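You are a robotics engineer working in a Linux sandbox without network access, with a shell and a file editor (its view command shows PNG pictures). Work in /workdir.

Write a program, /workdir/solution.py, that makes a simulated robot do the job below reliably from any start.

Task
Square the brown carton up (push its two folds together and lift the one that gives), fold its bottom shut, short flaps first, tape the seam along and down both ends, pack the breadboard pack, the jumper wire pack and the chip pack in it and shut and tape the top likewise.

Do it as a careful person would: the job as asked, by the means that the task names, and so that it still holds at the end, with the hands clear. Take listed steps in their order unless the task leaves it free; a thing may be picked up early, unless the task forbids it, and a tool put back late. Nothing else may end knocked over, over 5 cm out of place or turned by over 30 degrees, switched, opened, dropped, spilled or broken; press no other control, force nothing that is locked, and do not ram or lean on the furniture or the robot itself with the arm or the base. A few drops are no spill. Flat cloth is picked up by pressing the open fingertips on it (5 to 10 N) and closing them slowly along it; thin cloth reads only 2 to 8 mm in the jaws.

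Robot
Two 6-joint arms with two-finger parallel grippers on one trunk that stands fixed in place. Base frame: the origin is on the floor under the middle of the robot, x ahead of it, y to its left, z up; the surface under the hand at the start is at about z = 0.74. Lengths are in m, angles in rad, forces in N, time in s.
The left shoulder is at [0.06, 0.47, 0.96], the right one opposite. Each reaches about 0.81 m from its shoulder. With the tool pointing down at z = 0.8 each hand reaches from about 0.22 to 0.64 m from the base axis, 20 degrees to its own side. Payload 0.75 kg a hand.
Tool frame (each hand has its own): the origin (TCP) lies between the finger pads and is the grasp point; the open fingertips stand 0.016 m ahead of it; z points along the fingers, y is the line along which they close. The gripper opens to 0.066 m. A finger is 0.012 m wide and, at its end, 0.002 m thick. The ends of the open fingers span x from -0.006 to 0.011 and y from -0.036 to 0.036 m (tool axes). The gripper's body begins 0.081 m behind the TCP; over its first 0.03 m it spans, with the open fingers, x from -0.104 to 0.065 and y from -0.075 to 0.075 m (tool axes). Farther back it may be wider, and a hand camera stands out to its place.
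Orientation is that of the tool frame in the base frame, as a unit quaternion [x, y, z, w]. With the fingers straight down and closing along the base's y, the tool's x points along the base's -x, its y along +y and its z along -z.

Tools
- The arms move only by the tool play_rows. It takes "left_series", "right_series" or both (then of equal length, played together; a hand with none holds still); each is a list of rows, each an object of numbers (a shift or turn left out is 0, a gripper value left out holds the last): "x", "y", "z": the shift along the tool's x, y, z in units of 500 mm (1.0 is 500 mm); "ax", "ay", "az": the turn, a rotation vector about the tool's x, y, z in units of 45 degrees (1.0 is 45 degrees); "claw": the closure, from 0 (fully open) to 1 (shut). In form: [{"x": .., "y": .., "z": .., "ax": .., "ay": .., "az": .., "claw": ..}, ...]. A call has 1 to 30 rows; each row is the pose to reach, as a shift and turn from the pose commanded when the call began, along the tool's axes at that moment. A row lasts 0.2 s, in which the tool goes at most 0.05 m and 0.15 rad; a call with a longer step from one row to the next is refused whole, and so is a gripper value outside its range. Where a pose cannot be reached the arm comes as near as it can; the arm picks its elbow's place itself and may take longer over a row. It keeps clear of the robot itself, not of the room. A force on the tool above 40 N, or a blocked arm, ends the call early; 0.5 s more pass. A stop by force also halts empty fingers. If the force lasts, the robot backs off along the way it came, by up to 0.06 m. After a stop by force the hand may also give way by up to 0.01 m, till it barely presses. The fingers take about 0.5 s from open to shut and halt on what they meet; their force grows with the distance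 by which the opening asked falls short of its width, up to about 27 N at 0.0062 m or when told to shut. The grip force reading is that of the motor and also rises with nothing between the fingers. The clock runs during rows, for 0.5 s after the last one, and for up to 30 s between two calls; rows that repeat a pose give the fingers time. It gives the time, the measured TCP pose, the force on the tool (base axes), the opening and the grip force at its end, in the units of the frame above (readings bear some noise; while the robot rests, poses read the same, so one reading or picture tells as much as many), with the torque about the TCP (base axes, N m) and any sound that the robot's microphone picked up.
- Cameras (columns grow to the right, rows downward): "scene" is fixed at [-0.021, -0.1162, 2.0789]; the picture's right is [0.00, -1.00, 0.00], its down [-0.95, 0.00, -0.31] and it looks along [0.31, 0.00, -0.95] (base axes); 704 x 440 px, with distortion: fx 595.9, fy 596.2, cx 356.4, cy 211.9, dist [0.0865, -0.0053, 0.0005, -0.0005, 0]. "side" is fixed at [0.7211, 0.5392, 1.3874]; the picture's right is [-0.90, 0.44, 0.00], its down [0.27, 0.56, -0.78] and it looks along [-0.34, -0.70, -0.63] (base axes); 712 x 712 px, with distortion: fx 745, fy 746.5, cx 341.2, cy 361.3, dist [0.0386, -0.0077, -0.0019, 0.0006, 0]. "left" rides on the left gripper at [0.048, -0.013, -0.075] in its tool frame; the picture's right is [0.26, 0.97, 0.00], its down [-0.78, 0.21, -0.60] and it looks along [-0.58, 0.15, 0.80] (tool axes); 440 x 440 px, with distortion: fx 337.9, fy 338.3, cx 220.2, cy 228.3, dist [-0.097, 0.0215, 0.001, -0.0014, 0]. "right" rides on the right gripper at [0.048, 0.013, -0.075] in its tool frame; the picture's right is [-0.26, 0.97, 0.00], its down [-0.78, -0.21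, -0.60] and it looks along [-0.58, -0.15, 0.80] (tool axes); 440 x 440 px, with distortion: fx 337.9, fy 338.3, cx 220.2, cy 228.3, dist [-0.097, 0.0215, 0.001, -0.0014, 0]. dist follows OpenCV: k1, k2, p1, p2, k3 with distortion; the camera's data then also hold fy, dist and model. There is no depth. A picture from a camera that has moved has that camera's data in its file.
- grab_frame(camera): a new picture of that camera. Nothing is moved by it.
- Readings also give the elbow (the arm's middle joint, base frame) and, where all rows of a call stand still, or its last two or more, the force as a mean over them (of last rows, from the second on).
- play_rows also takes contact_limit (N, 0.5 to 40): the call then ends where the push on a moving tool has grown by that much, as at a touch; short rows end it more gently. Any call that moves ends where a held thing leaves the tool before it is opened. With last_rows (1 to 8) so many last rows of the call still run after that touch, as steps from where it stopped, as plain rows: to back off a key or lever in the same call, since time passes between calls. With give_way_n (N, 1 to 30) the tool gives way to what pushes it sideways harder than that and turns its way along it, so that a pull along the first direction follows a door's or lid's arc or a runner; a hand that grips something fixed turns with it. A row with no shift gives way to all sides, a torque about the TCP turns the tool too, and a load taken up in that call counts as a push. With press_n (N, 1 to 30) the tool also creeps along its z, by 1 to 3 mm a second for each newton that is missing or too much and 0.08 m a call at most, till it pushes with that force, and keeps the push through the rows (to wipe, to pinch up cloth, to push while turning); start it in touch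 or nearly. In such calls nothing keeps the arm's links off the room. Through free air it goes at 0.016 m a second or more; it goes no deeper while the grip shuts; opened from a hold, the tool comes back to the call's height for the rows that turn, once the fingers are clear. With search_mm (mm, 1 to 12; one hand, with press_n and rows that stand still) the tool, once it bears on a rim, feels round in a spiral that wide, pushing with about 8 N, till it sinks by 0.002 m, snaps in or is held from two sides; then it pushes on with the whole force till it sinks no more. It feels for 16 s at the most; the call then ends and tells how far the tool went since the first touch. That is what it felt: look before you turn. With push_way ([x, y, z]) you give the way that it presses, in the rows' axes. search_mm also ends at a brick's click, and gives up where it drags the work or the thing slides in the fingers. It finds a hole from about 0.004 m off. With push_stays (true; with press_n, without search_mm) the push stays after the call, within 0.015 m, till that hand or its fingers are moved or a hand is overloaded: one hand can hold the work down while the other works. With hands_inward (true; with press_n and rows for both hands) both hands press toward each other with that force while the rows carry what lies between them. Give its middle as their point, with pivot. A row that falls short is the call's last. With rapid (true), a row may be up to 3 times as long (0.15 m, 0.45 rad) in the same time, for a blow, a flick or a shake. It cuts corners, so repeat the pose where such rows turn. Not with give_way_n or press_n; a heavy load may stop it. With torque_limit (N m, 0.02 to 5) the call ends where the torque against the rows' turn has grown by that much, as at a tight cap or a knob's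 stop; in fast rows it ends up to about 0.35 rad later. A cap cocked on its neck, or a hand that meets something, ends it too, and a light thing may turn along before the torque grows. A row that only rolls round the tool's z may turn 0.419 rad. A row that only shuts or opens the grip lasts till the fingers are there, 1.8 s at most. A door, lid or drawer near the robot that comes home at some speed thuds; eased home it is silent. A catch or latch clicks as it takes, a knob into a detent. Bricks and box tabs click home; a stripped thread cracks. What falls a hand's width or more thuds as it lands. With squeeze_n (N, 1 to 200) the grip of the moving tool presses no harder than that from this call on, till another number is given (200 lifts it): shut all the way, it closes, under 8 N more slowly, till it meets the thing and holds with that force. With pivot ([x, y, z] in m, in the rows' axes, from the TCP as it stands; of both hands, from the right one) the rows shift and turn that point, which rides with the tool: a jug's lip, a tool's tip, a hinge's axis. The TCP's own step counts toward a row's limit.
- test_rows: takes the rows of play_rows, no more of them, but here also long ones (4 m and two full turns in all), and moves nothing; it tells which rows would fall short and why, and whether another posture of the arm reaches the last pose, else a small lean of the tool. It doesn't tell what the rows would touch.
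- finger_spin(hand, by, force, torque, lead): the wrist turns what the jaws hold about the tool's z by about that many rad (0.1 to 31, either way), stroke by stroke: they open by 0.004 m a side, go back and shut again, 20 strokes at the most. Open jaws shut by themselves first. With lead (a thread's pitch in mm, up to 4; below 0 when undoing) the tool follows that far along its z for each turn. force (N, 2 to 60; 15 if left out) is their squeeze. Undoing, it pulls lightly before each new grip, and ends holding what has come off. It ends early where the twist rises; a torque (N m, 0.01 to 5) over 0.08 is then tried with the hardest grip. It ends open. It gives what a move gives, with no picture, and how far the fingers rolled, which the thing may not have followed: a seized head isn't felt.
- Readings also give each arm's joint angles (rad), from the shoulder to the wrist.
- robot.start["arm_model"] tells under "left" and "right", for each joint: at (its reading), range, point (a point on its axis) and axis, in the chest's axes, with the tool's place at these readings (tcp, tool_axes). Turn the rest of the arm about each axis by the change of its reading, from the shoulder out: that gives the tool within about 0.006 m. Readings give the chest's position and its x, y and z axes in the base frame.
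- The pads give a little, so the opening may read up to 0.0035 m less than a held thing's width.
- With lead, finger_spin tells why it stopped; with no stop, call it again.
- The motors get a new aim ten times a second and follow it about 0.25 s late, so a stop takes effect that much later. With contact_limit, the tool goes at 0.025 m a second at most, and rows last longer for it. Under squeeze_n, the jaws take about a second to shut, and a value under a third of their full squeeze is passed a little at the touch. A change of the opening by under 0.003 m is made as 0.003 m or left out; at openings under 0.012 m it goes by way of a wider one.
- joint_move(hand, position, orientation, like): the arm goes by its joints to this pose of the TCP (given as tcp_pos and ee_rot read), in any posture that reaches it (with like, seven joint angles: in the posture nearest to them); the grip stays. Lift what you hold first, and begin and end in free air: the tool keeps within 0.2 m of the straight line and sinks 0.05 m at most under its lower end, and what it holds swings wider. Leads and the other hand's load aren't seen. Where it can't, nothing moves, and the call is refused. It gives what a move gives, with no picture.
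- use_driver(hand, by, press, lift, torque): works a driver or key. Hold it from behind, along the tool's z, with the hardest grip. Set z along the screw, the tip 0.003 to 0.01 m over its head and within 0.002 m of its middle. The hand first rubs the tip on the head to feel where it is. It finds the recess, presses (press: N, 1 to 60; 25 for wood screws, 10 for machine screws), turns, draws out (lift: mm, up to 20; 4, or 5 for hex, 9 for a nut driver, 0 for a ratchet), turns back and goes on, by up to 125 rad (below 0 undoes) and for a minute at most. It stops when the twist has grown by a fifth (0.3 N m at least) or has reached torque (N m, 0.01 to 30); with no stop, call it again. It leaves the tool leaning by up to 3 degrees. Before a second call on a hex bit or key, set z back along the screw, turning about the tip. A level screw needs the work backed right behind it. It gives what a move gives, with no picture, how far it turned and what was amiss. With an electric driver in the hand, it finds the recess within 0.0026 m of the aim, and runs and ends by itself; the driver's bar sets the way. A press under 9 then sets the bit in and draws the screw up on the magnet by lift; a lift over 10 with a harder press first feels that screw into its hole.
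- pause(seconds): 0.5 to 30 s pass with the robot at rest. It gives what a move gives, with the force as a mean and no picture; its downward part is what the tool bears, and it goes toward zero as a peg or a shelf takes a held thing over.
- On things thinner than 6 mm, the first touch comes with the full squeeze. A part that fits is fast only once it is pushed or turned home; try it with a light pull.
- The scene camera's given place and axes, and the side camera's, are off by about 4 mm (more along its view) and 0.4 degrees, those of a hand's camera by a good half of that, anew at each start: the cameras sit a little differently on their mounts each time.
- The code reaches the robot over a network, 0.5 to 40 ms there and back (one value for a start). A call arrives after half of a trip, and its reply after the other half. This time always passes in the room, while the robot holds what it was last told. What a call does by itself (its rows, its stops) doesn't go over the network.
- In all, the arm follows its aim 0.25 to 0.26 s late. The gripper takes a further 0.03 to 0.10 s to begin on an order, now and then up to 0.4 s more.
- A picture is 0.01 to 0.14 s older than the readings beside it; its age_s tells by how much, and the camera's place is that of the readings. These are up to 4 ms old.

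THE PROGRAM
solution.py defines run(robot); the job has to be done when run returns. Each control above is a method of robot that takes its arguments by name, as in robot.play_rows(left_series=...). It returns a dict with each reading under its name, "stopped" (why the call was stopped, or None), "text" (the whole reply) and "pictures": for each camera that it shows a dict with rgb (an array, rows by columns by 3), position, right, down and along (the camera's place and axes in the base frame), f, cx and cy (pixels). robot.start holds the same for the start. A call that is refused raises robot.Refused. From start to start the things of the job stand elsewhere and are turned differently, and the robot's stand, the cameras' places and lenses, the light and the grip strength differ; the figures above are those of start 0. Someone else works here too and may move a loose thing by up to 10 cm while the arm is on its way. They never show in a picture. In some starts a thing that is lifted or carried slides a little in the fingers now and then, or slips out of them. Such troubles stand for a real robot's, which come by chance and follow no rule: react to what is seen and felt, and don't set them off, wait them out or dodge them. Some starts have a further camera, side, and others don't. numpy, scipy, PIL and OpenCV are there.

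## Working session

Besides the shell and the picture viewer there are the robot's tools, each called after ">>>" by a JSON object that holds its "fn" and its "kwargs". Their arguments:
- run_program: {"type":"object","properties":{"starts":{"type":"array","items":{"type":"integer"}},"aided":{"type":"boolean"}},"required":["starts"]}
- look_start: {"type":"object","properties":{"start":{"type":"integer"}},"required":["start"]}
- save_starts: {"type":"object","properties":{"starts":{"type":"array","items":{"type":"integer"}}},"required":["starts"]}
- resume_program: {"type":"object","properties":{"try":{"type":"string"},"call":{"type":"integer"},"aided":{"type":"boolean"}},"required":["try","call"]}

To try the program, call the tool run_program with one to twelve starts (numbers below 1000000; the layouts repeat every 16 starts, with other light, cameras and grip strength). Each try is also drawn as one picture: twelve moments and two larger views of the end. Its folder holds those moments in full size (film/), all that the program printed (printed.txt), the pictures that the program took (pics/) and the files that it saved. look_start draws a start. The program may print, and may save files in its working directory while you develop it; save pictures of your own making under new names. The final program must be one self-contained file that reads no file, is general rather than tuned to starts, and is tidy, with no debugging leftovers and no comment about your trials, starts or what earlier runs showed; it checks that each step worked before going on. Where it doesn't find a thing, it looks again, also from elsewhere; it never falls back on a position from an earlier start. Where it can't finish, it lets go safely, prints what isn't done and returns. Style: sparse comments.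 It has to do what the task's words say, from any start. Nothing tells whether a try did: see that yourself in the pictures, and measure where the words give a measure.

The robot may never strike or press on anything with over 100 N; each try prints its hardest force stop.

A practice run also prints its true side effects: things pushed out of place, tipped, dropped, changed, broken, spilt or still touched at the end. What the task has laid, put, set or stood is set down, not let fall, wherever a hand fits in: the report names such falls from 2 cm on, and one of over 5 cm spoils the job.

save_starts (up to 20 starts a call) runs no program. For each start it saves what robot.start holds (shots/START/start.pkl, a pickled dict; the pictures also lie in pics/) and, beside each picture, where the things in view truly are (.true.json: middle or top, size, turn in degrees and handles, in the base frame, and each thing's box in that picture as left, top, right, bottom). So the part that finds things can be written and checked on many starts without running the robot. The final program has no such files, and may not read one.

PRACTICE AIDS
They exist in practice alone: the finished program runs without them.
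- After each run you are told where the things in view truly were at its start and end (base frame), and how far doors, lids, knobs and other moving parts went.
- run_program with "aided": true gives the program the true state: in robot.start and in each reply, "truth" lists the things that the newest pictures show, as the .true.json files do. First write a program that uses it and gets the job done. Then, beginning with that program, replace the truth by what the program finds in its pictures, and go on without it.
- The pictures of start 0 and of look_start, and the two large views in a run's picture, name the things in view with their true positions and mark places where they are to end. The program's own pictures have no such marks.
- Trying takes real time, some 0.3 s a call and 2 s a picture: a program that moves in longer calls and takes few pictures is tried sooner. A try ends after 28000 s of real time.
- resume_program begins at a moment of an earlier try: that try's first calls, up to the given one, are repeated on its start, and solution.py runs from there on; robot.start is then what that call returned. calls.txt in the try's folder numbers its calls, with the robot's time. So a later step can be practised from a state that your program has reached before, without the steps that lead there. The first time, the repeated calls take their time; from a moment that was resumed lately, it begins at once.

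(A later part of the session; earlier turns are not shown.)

```bash
cd /workdir; ls; wc -l p/*.py dev/*.py
```

```text
dev
mk
mm
p
pics
runs
shots
solution.py
start0
v
  121 p/a_geo.py
  180 p/b_arms.py
  150 p/m_job.py
   47 p/z_dev.py
  128 dev/base.py
   17 dev/cal.py
   11 dev/crop.py
   17 dev/e1.py
   27 dev/e2.py
   24 dev/e3.py
   18 dev/e4.py
   28 dev/fit.py
   20 dev/g1.py
   35 dev/gun.py
   49 dev/kin.py
   23 dev/layouts.py
   17 dev/lg.py
   72 dev/mock.py
   16 dev/mont.py
   46 dev/s1.py
   22 dev/s2.py
   55 dev/sq.py
    5 dev/tail.py
   34 dev/util.py
   31 dev/x.py
 1193 total
```

```bash
cd /workdir; cat p/a_geo.py p/b_arms.py
```

```text
import math

import cv2
import numpy as np
from scipy import ndimage
from scipy.optimize import least_squares, minimize
from scipy.spatial.transform import Rotation as Rot

HANDS = ("left", "right")
SIDE = {"left": 1.0, "right": -1.0}
TABLE = 0.74
DOWN = np.diag([-1.0, 1.0, -1.0])


def V(*a):
    return np.array(a, float)


X, Y, UP = V(1, 0, 0), V(0, 1, 0), V(0, 0, 1)


def unit(v):
    return np.asarray(v, float) / np.linalg.norm(v)


def rv(v):
    return Rot.from_rotvec(v).as_matrix()


def rlog(R):
    return Rot.from_matrix(R).as_rotvec()


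def turn(axis, a):
    c, s = math.cos(a), math.sin(a)
    if axis == 0:
        return np.array([[1, 0, 0], [0, c, -s], [0, s, c]])
    if axis == 1:
        return np.array([[c, 0, s], [0, 1, 0], [-s, 0, c]])
    return np.array([[c, -s, 0], [s, c, 0], [0, 0, 1]])


def Rx(deg):
    return turn(0, math.radians(deg))


def Ry(deg):
    return turn(1, math.radians(deg))


def Rz(deg):
    return turn(2, math.radians(deg))


def cos(deg):
    return math.cos(math.radians(deg))


def sin(deg):
    return math.sin(math.radians(deg))


def frame(z, y):
    z = unit(z)
    y = unit(y - z * np.dot(y, z))
    return np.column_stack([np.cross(y, z), y, z])


def leaning(h, tilt):
    """The hand points down and leans out to its own side."""
    return Rx(-SIDE[h] * tilt) @ DOWN


# Arm kinematics

SHOULDER = {"left": V(0.06, 0.47, 0.96), "right": V(0.06, -0.47, 0.96)}
UPPER, BENT, FORE, HAND = math.hypot(0.3, 0.06), math.atan2(0.06, 0.3), 0.3, 0.2
LIMITS = np.array([[-3.05, 3.05], [-1.81, 1.22], [0.04, 3.1], [-3.05, 3.05], [-1.83, 2.19], [-3.05, 3.05]])
TOOL0 = np.array([[0, 0, 1.0], [0, 1, 0], [-1, 0, 0]])


def joints_of(reply, h):
    q, s = reply[h + "_joint angles"], -SIDE[h]
    return V(s * q[0], q[1], q[3], s * q[4], q[5], s * q[6])


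def chain(h, q):
    """The joints' axes, points on them, and the tool's pose."""
    R1 = turn(2, q[0])
    elbow = SHOULDER[h] + R1 @ turn(1, q[1]) @ V(0.06, 0, 0.3)
    R3 = R1 @ turn(1, q[1] + q[2] - math.pi / 2)
    wrist = elbow + R3[:, 0] * FORE
    R4 = R3 @ turn(0, q[3])
    R = R4 @ turn(1, q[4]) @ turn(0, q[5]) @ TOOL0
    axes = np.array([UP, R1[:, 1], R1[:, 1], R3[:, 0], R4[:, 1], R[:, 2]])
    points = np.array([SHOULDER[h], SHOULDER[h], elbow, wrist, wrist, wrist])
    return axes, points, wrist + R[:, 2] * HAND, R


def fk(h, q):
    return chain(h, q)[2:]


def ik(h, p, R, near=None):
    w = p - R[:, 2] * HAND - SHOULDER[h]
    r, d = math.hypot(w[0], w[1]), np.linalg.norm(w)
    if not 0.1 < d < UPPER + FORE - 1e-4:
        return None
    q1 = math.atan2(w[1], w[0])
    q2 = math.atan2(r, w[2]) - math.acos((UPPER ** 2 + d * d - FORE ** 2) / (2 * UPPER * d)) - BENT
    q3 = math.acos((d * d - UPPER ** 2 - FORE ** 2) / (2 * UPPER * FORE)) + BENT
    M = (turn(2, q1) @ turn(1, q2 + q3 - math.pi / 2)).T @ R @ TOOL0.T
    both = [V(q1, q2, q3, math.atan2(s * M[1, 0], -s * M[2, 0]), s * math.acos(np.clip(M[0, 0], -1, 1)),
              math.atan2(s * M[0, 1], s * M[0, 2])) for s in (1, -1)]
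    return both[0] if near is None else min(both, key=lambda q: np.abs(q - near).sum())


def margin(q):
    return -9.0 if q is None else float(min((q - LIMITS[:, 0]).min(), (LIMITS[:, 1] - q).min()))


class Trouble(Exception):
    pass


class Arm:
    """What one arm is to do: `at` is where its point `tip` (tool axes) belongs, `R` its turn.
    The command leads that aim by `lead` and `twist`, which make up for sag and set the push."""

    def __init__(self, side, reply):
        self.side = side
        self.read(reply)
        self.cmd = (self.tcp, self.axes)
        self.tip, self.at, self.R = np.zeros(3), self.tcp, self.axes
        self.lead, self.twist = np.zeros(3), np.zeros(3)

    def read(self, reply):
        h = self.side
        self.tcp = V(*reply[h + "_tcp_pos"])
        self.axes = Rot.from_quat(reply[h + "_ee_rot"]).as_matrix()
        self.push = -V(*reply[h + "_contact_force"])
        self.width = reply[h + "_width"]
        self.q = joints_of(reply, h)

    @property
    def pos(self):
        return self.tcp + self.axes @ self.tip

    def use(self, tip):
        self.at = self.at + self.R @ (tip - self.tip)
        self.lead = self.lead + (rv(self.twist) - np.eye(3)) @ self.R @ (tip - self.tip)
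        self.tip = tip

    def command(self, at, R):
        R = rv(self.twist) @ R
        return at + self.lead - R @ self.tip, R

    def trim(self, push=None, gain=0.7):
        """Correct the lead by the last reading; along `push` (N) go by the force instead."""
        miss = self.at - self.pos
        if push is not None:
            way = unit(push)
            soft = 0.0009 + 0.0011 * (1 - way[2] ** 2)
            miss += way * (np.clip((np.linalg.norm(push) - self.push @ way) * soft, -0.012, 0.012) - miss @ way)
        self.lead = self.lead + gain * miss
        self.twist = self.twist + gain * rlog(self.R @ self.axes.T)

    def rebase(self):
        """Take the place reached as the aim, with the command unchanged."""
        self.lead, self.at = self.lead + self.at - self.pos, self.pos

    def relax(self):
        self.at, self.R = self.pos, self.axes
        self.lead, self.twist = np.zeros(3), np.zeros(3)


class Arms:
    def __init__(self, robot):
        self.robot = robot
        self.arm = {h: Arm(h, robot.start) for h in HANDS}
        self.left, self.right = self.arm["left"], self.arm["right"]

    def take(self, reply):
        self.reply = reply
        for a in self.arm.values():
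            a.read(reply)

    def play(self, paths, **options):
        """paths: hand -> one (position, axes, claw) for each row. False if the robot stopped."""
        for h, path in paths.items():
            q = self.arm[h].q
            for p, R, _ in path:
                last, q = q, ik(h, p, R, q)
                if margin(q) < 0.01 or np.abs(q - last).max() > 0.9:
                    raise Trouble(f"the {h} arm cannot reach {np.round(p, 3)}")
        n = max(map(len, paths.values()))
        for i in range(0, n, 30):
            series = {}
            for h, path in paths.items():
                p0, R0 = self.arm[h].cmd
                rows = series[h + "_series"] = []
                for k in range(i, min(i + 30, n)):
                    p, R, claw = path[min(k, len(path) - 1)]
                    step = np.r_[R0.T @ (p - p0) / 0.5, rlog(R0.T @ R) / (math.pi / 4)]
                    rows.append(dict(zip(("x", "y", "z", "ax", "ay", "az"), map(float, step))))
                    if claw is not None:
                        rows[-1]["claw"] = float(claw)
                self.arm[h].cmd = (p, R)
            self.take(self.robot.play_rows(**series, **options))
            if self.reply["stopped"]:
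                for h in paths:
                    self.arm[h].cmd = (self.arm[h].tcp, self.arm[h].axes)
                    self.arm[h].relax()
                return False
        return True

    def go(self, ways, step=0.04, hold=0, **options):
        """ways: hand -> waypoint or list of them, each (place, axes, claw); None keeps. Hands go in step."""
        ways = {h: w if isinstance(w, list) else [w] for h, w in ways.items()}
        paths = {h: [] for h in ways}
        last = {h: self.arm[h].cmd for h in ways}
        for k in range(max(map(len, ways.values()))):
            legs, n = {}, 1
            for h, way in ways.items():
                a = self.arm[h]
                at, R, claw = (*way[min(k, len(way) - 1)], None, None, None)[:3]
                a.at, a.R = a.at if at is None else at, a.R if R is None else R
                (p0, R0), (p1, R1) = last[h], a.command(a.at, a.R)
                legs[h] = (p0 + R0 @ a.tip, p1 + R1 @ a.tip, R0, rlog(R0.T @ R1), claw)
                far = max(np.linalg.norm(p1 - p0), np.linalg.norm(legs[h][1] - legs[h][0]))
                n = max(n, math.ceil(far / step), math.ceil(np.linalg.norm(legs[h][3]) / min(0.12, 6 * step)))
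                last[h] = (p1, R1)
            for h, (t0, t1, R0, spin, claw) in legs.items():
                for s in np.arange(1, n + 1) / n:
                    R = R0 @ rv(spin * s)
                    paths[h].append((t0 + (t1 - t0) * s - R @ self.arm[h].tip, R, claw))
        return self.play({h: path + path[-1:] * hold for h, path in paths.items()}, **options)

    def steer(self, ways, push=None, step=0.02, gain=0.7, **options):
        """Like go, after a correction by the last reading."""
        for h in ways:
            self.arm[h].trim((push or {}).get(h), gain)
        return self.go(ways, step, **options)

    def settle(self, hands=HANDS, within=0.0015, push=None, tries=5):
        push = push or {}
        for _ in range(tries):
            off = []
            for h in hands:
                a = self.arm[h]
                miss = a.at - a.pos
                if h in push:
                    way = unit(push[h])
                    miss += way * ((np.linalg.norm(push[h]) - a.push @ way) * 0.0008 - miss @ way)
                off.append(np.linalg.norm(miss))
            if max(off) < within:
                return
            self.steer({h: () for h in hands}, push)

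    def feel(self, hands, way=-UP, force=5.0, far=0.04, step=0.003):
        """Creep on till each hand bears on something; gives the places, None for no touch."""
        rest = {h: self.arm[h].push @ way for h in hands}
        found = {}
        for _ in range(math.ceil(far / step)):
            self.go({h: (self.arm[h].at + way * step,) for h in hands if h not in found})
            found.update({h: self.arm[h].pos for h in hands if h not in found and self.arm[h].push @ way > rest[h] + force})
            if len(found) == len(hands):
                break
        return {h: found.get(h) for h in hands}

    def swing(self, goals):
        """Go by the joints through free air. goals: hand -> (place, axes, claw)."""
        spans, n = {}, 1
        for h, goal in goals.items():
            a = self.arm[h]
            a.at, a.R, claw = (*goal, None)[:3]
            a.lead, a.twist = np.zeros(3), np.zeros(3)
            q0 = ik(h, *a.cmd, a.q)
            q1 = ik(h, *a.command(a.at, a.R))
            if margin(q1) < 0.01:
                q1 = ik(h, *a.command(a.at, a.R), V(0, 0, 0, 0, -99, 0))
            if margin(q1) < 0.01:
                raise Trouble(f"the {h} arm cannot reach {np.round(a.at, 3)}")
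            spans[h] = (q0, q1, claw)
            poses = [fk(h, q0 + (q1 - q0) * s) for s in np.linspace(0, 1, 21)]
            for (p0, R0), (p1, R1) in zip(poses, poses[1:]):
                n = max(n, math.ceil(20 * np.linalg.norm(p1 - p0) / 0.04), math.ceil(20 * np.linalg.norm(rlog(R0.T @ R1)) / 0.12))
        return self.play({h: [(*fk(h, q0 + (q1 - q0) * k / n), claw) for k in range(1, n + 1)]
                          for h, (q0, q1, claw) in spans.items()})

    def travel(self, h, p, R):
        """A joint move of the TCP, which also sets the commanded pose anew."""
        a, s = self.arm[h], -SIDE[h]
        q = ik(h, p, R)
        self.take(self.robot.joint_move(hand=h, position=list(map(float, p)),
                                        orientation=list(map(float, Rot.from_matrix(R).as_quat())),
                                        like=list(map(float, (s * q[0], q[1], 0, q[2], s * q[3], q[4], s * q[5])))))
        a.cmd, a.tip, a.at, a.R = (p, R), np.zeros(3), p, R
        a.lead, a.twist = np.zeros(3), np.zeros(3)
```

```bash
cd /workdir; cat p/m_job.py p/z_dev.py dev/x.py mk
```

```text
LONG, SHORT, HIGH, FLAP, BOARD = 0.2, 0.14, 0.101, 0.07, 0.0037
REST = {"left": V(0.3, 0.25, 1.03), "right": V(0.3, -0.42, 1.03)}
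POINT = V(0, 0, 0.012)


class Job(Arms):
    def rest(self, hands=HANDS):
        for h in hands:
            self.arm[h].use(np.zeros(3))
        self.swing({h: (REST[h], DOWN) for h in hands})

    def pinch_folds(self, O, W):
        L, R = self.left, self.right
        ey = W[:, 1]
        L.use(V(0, -0.002, 0.012))
        R.use(V(0, -0.033, 0.012))
        self.swing({"left": (O + 0.118 * ey + 0.07 * UP, W @ leaning("left", 34), 1),
                    "right": (O - 0.258 * ey + 0.07 * UP, W @ leaning("right", 33), 0)})
        self.steer({h: (a.at - 0.053 * UP,) for h, a in self.arm.items()})
        self.steer({h: () for h in HANDS})
        floor = self.feel(HANDS)
        self.floor = {h: floor[h][2] for h in HANDS}
        for h, rise in (("left", 0.0025), ("right", 0.008)):
            a = self.arm[h]
            a.lead[2] += a.at[2] - floor[h][2] + 0.003
            a.at = V(*a.at[:2], floor[h][2] + rise)
        for _ in range(3):
            self.steer({h: () for h in HANDS})
        for _ in range(5):
            self.steer({"left": (L.at - ey * 0.0038,), "right": (R.at + ey * 0.0034,)})
        for _ in range(15):
            if R.push @ ey > 7:
                break
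            self.steer({"left": (), "right": ()}, push={"right": ey * (R.push @ ey + 2.5)} if R.push @ ey > -2 else {"right": ey})

    def square(self, O, W):
        L, R = self.left, self.right
        ey = W[:, 1]
        self.pinch_folds(O, W)
        a0, c0 = L.pos, R.pos
        for _ in range(14):
            self.steer({"left": (), "right": (R.at + 0.005 * UP * (R.push @ ey > 9),)}, push={"right": ey * 13})
            if R.at[2] > TABLE + 0.045:
                break
        tell(self, "pop", hands=HANDS)
        R.rebase()
        b = V(*c0[:2], self.floor["right"] + 0.005) + ey * SHORT
        for th in range(25, 91, 5):
            k = np.clip((th - 45) / 45, 0, 1)
            shift = -ey * 0.07 * max(th - 30, 0) / 60
            out = UP * sin(th) - ey * cos(th)
            self.steer({"left": (a0 + shift + UP * 0.005 * (th > 25),),
                        "right": (b + shift + SHORT * out, W @ leaning("right", 33 - 27 * k))},
                       push={"right": -out * 5} if th > 45 else None)
        tell(self, "90", hands=HANDS)
        self.go({"right": (None, W @ leaning("right", -1))}, 0.01)
        R.rebase()
        R.use(V(0, 0.033, 0.014))
        self.steer({"right": (None, W @ leaning("right", -7))}, push={"right": -UP * 10})
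        self.settle(["right"], push={"right": -UP * 10})
        tell(self, "press", "side", hands=HANDS)
        self.go({"left": (L.at + ey * 0.02 + UP * 0.01,)}, 0.01)
        self.go({"left": [(L.at + ey * 0.05 + UP * 0.05,), (L.at + ey * 0.12 + UP * 0.2,)]})
        top = R.pos[2]
        for _ in range(18):
            deep = top - R.pos[2]
            drop = SHORT - math.sqrt(SHORT ** 2 - min(math.sqrt(SHORT ** 2 - (SHORT - deep) ** 2) + 0.01, 0.11) ** 2) - deep
            self.steer({"right": (R.at + ey * 0.01 - UP * drop,)}, push={"right": -UP * 9})
            top = max(top, R.pos[2])
            if top - R.pos[2] > 0.037 and top - R.pos[2] - deep < 0.002:
                break
        tell(self, "135", "side", hands=["right"])
        R.relax()
        b = R.pos - SHORT * (UP * sin(135) - ey * cos(135))
        self.go({"right": [(b + SHORT * (UP * sin(th) - ey * cos(th)) + UP * 0.02 * (135 - th) / 45,) for th in range(125, 84, -10)]}, 0.012)
        self.go({"right": (R.at + UP * 0.08,)})
        self.rest()
        tell(self, "square", "side")

    def clasp_pose(self, h, W, roll, tilt):
        inward = -SIDE[h] * Y
        z = inward * cos(tilt) - UP * sin(tilt)
        return W @ Ry(roll) @ frame(z, Y * 0 + np.cross(z, -(UP * cos(tilt) + inward * sin(tilt))))

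    def clasp(self, c, W, roll, tilt, ends=LONG / 2 + BOARD):
        """Take the carton between the fingertips of both hands, by its end walls."""
        u = W[:, 1]
        for a in self.arm.values():
            a.use(V(0, 0, 0.014))
        pose = {h: self.clasp_pose(h, W, roll, tilt) for h in HANDS}
        self.swing({h: (c + SIDE[h] * u * (ends + 0.06) + UP * 0.12, pose[h], 0.25) for h in HANDS})
        self.steer({h: (c + SIDE[h] * u * (ends + 0.03),) for h in HANDS}, step=0.03)
        self.steer({h: (c + SIDE[h] * u * (ends + 0.012),) for h in HANDS})
        self.steer({h: (c + SIDE[h] * u * ends,) for h in HANDS}, step=0.006)
        for _ in range(4):
            self.carry([(c, W, roll, tilt)], step=0.006)

    def carry(self, way, step=0.02, force=7.0, ends=LONG / 2 + BOARD):
        L, R = self.left, self.right
        u = unit(L.at - R.at)
        drift = (L.at - L.pos + R.at - R.pos) @ u / 2
        lack = np.clip((force - (R.push - L.push) @ u / 2) * 0.0018, -0.008, 0.008)
        for h, a in self.arm.items():
            along = a.lead @ u
            a.trim()
            a.lead = a.lead + u * (along + 0.7 * (drift - SIDE[h] * lack) - a.lead @ u)
            a.lead = rv(np.cross(u, way[-1][1][:, 1])) @ a.lead
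        self.go({h: [(c + SIDE[h] * W[:, 1] * ends, self.clasp_pose(h, W, roll, tilt)) for c, W, roll, tilt in way] for h in HANDS}, step)

    def unclasp(self):
        u = unit(self.left.at - self.right.at)
        for a in self.arm.values():
            a.rebase()
            a.lead, a.twist = a.lead - u * (a.lead @ u), np.zeros(3)
        self.go({h: (a.at + SIDE[h] * u * 0.012,) for h, a in self.arm.items()}, 0.005)
        self.go({h: [(a.at + SIDE[h] * u * 0.025,), (a.at + SIDE[h] * u * 0.03 + UP * 0.12, rv(np.cross(UP, u) * -0.4 * SIDE[h]) @ a.R)] for h, a in self.arm.items()})

    def flap_point(self, c, out, reach, radius, angle):
        """A point on a flap's outer face; c is the middle of the rim."""
        return c + out * (reach - radius * sin(angle)) + UP * radius * cos(angle)

    def fold_short(self, c, W):
        u, v = W[:, 1], W[:, 0]
        hinge = c - UP * 0.0045 + v * 0.015
        at = lambda h, r, angle: self.flap_point(hinge, SIDE[h] * u, LONG / 2, r, angle)
        for a in self.arm.values():
            a.use(POINT)
        self.swing({h: (at(h, 0.06, -35) + UP * 0.08, W @ leaning(h, 32), 1) for h in HANDS})
        self.steer({h: (at(h, 0.06, -25),) for h in HANDS})
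        self.steer({h: (at(h, 0.055, -10),) for h in HANDS})
        for angle in range(10, 141, 20):
            k = np.clip((angle - 50) / 70, 0, 1)
            self.steer({h: (at(h, 0.052 - 0.017 * k, angle - 4), W @ leaning(h, 32 - 10 * k)) for h in HANDS}, step=0.01)
            if angle > 40: tell(self, angle, "side" if angle in (90, 130) else None)
        self.go({h: (a.at + UP * 0.11 + SIDE[h] * u * 0.02, W @ leaning(h, 35)) for h, a in self.arm.items()})

    def fold_long(self, c, W):
        u, v = W[:, 1], W[:, 0]
        out = {"left": v, "right": -v}
        at = lambda h, r, angle: (self.flap_point(c, out[h], SHORT / 2, r, angle) + SIDE[h] * u * 0.012
                                  + out[h] * 0.010 * cos(angle) + UP * 0.004 * sin(angle))
        self.swing({h: (at(h, 0.06, -30) + UP * 0.06 + SIDE[h] * u * 0.04, W @ leaning(h, 42), 1) for h in HANDS})
        self.steer({h: (at(h, 0.06, -20),) for h in HANDS})
        self.steer({h: (at(h, 0.055, -8),) for h in HANDS})
        for angle in range(10, 91, 20):
            self.steer({h: (at(h, 0.052, angle),) for h in HANDS}, step=0.01)
        self.steer({h: () for h in HANDS}, push={h: -UP * 5 for h in HANDS})
        tell(self, "long", "side", hands=HANDS)
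        self.go({h: (a.at + UP * 0.09 + SIDE[h] * u * 0.04,) for h, a in self.arm.items()})

import pickle as _pk, base64 as _b64, zlib as _z
np.set_printoptions(precision=4, suppress=True, linewidth=150)
LOG = []; MARKS = {}
def ff(v, k=1): return ','.join(f'{x*k:.0f}' for x in v)
class Spy:
    def __init__(s, robot, n=0): s.r = robot; s.start = robot.start; s.Refused = robot.Refused; s.n = n; s.truth = robot.start.get('truth', []); s.job = None; s.last = robot.start
    def __getattr__(s, name):
        def call(**kw):
            r = getattr(s.r, name)(**kw); s.n += 1
            if 'truth' in r: s.truth = r['truth']
            if name == 'grab_frame': LOG.append(('pic', s.n, kw['camera'], {k: v for k, v in s.last.items() if k not in ('pictures', 'text')}, r['pictures'][kw['camera']], r.get('truth')))
            elif name != 'test_rows':
                s.last = r
                LOG.append(('move', {h: s.job.arm[h].cmd for h in HANDS}, {k: v for k, v in r.items() if k != 'pictures'}, s.n, {h: (a.at, a.R, a.tip) for h, a in s.job.arm.items()}))
                if r['stopped']: print(f'STOP@{s.n}', r['stopped'][:70])
                for l in r.get('text', '').split('\n'):
                    if l and not l.startswith(('time_s', 'left_', 'right_', 'left joints', 'right joints', 'chest', 'stops so', 'stopped')): print(f'NOTE@{s.n}', l[:140])
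            return r
        return call
def truth(J, cam=None):
    if cam: J.robot.grab_frame(camera=cam)
    return {t['name'].replace('brown carton ', ''): t for t in J.robot.truth}
def tell(J, tag='', cam=None, hands=(), gun=False):
    T = truth(J, cam); s = f'<{tag}@{J.robot.n}> '
    for n, t in sorted(T.items()):
        k = ''.join(w[0] for w in n.split())
        if 'now' in t and (k == 'lw' or (k[-1] == 'f' and abs(t['now']) > 1.9) or (k == 'rw' and 'left wall' not in T)): s += f"{k}={t['now']:.0f} "
    for n in ('brown carton', 'red tape gun')[:1 + gun]:
        if n in T: s += f"| {ff(T[n]['centre'], 1000)} y{T[n].get('yaw'):.0f} t{T[n].get('tilt')} "
    for h in hands: a = J.arm[h]; s += f'| {h[0].upper()} {ff(a.pos, 1000)} e {ff(a.pos - a.at, 1000)} P {ff(a.push)} '
    print(s); return T
def mark(J, name):
    MARKS[name] = (J.robot.n, _pk.dumps({k: ({h: a.__dict__ for h, a in v.items()} if k == 'arm' else v) for k, v in J.__dict__.items() if k not in ('robot', 'left', 'right', 'reply')}))
def devrun(robot, stages):
    spy = Spy(robot, RESUME[1] if RESUME else 0)
    if RESUME:
        J = Job.__new__(Job); J.__dict__.update(_pk.loads(_z.decompress(_b64.b64decode(RESUME[2])))); J.robot = spy
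        for h in HANDS: a = Arm.__new__(Arm); a.__dict__.update(J.arm[h]); J.arm[h] = a; setattr(J, h, a)
        names = [s[0] for s in stages]; stages = stages[names.index(RESUME[0]):]
    else: J = Job(spy)
    spy.job = J
    try:
        for name, f in stages:
            mark(J, name); f(J)
        mark(J, 'end')
    finally:
        _pk.dump(LOG, open('log.pkl', 'wb')); _pk.dump(MARKS, open('marks.pkl', 'wb'))
def s_home(J):
    for h in HANDS: J.travel(h, REST[h], DOWN)
def s_square(J):
    t=truth(J,'scene')['brown carton']; J.square(V(*t['centre'][:2],TABLE),Rz(t['yaw']+90))
def s_turn(J):
    t=truth(J,'side')['brown carton']; W=Rz(t['yaw']+90); c=V(*t['centre'][:2],0.826)-W[:,1]*0.008
    J.clasp(c,W,90,0); I=np.eye(3)
    J.carry([(c+UP*0.03,W,90,0)]); J.carry([(V(0.36,-0.16,0.88),I,90,0)])
    c2=V(0.36,-0.16,0.9)
    for r in range(15,91,15): J.carry([(c2,I,90+r,-r/9)],step=0.012)
    tell(J,'turned',hands=HANDS)
    J.carry([(c2-UP*0.028,I,180,-10)],step=0.01); J.carry([(c2-UP*0.038,I,180,-10)],step=0.005); tell(J,'down',hands=HANDS)
    J.unclasp(); tell(J,'free','side')
def boxpose(J):
    T=truth(J,'side'); T.update(truth(J,'scene')); t=T['brown carton']; W=Rz(t['yaw']+90)
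    if W[1,1]<0: W=W@Rz(180)
    f=V(*t['centre']); s=np.sign((V(0.37,-0.17,0)-f)@W[:,0]); c=f+s*W[:,0]*0.0718
    print(ff(c,1000),t['yaw'],t['tilt']); return c,W
def s_yaw(J):
    J.rest()
    boxpose(J); c,W=V(0.347,-0.16,0.861),np.eye(3)
    J.clasp(c+UP*0.01,W,0,12); J.carry([(c+UP*0.025,W,0,12)])
    for a in (10,20,30,40): J.carry([(V(0.375,-0.18,c[2]+0.025),Rz(a),0,12)],step=0.012); tell(J,a,hands=HANDS)
    J.carry([(V(0.375,-0.18,c[2]+0.01),Rz(a),0,12)],step=0.005); J.unclasp()
    J.c,J.W=V(0.375,-0.18,c[2]+HIGH/2),Rz(40); tell(J,'yawed','side')
def s_short(J):
    J.c,J.W=V(0.3715,-0.177,0.9115),Rz(45)
    J.fold_short(J.c,J.W); tell(J,'short','side')
def s_long(J):
    J.fold_long(J.c,J.W); J.rest(); tell(J,'long','side')
def run(robot): devrun(robot,[('home',s_home),('square',s_square),('turn',s_turn),('yaw',s_yaw),('short',s_short),('long',s_long)][:6])
#!/usr/bin/env python3
# mk EXPERIMENT.py [RUN MARK [AS]]: build a dev solution.py, optionally resuming at a mark of a run
import sys,glob,pickle,base64,zlib
a=sys.argv[1:]; res=None
if len(a)>1:
    R=glob.glob(f'/workdir/runs/{int(a[1]):03d}_*')[0]; n,st=pickle.load(open(R+'/marks.pkl','rb'))[a[2]]
    res=(a[-1],n,base64.b64encode(zlib.compress(st)).decode()); print('resume',R.split('/')[-1],n)
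s=''.join(open(f).read() for f in sorted(glob.glob('/workdir/p/*.py')))+f'RESUME={res!r}\n'+open(a[0]).read()
open('/workdir/solution.py','w').write(s)
```

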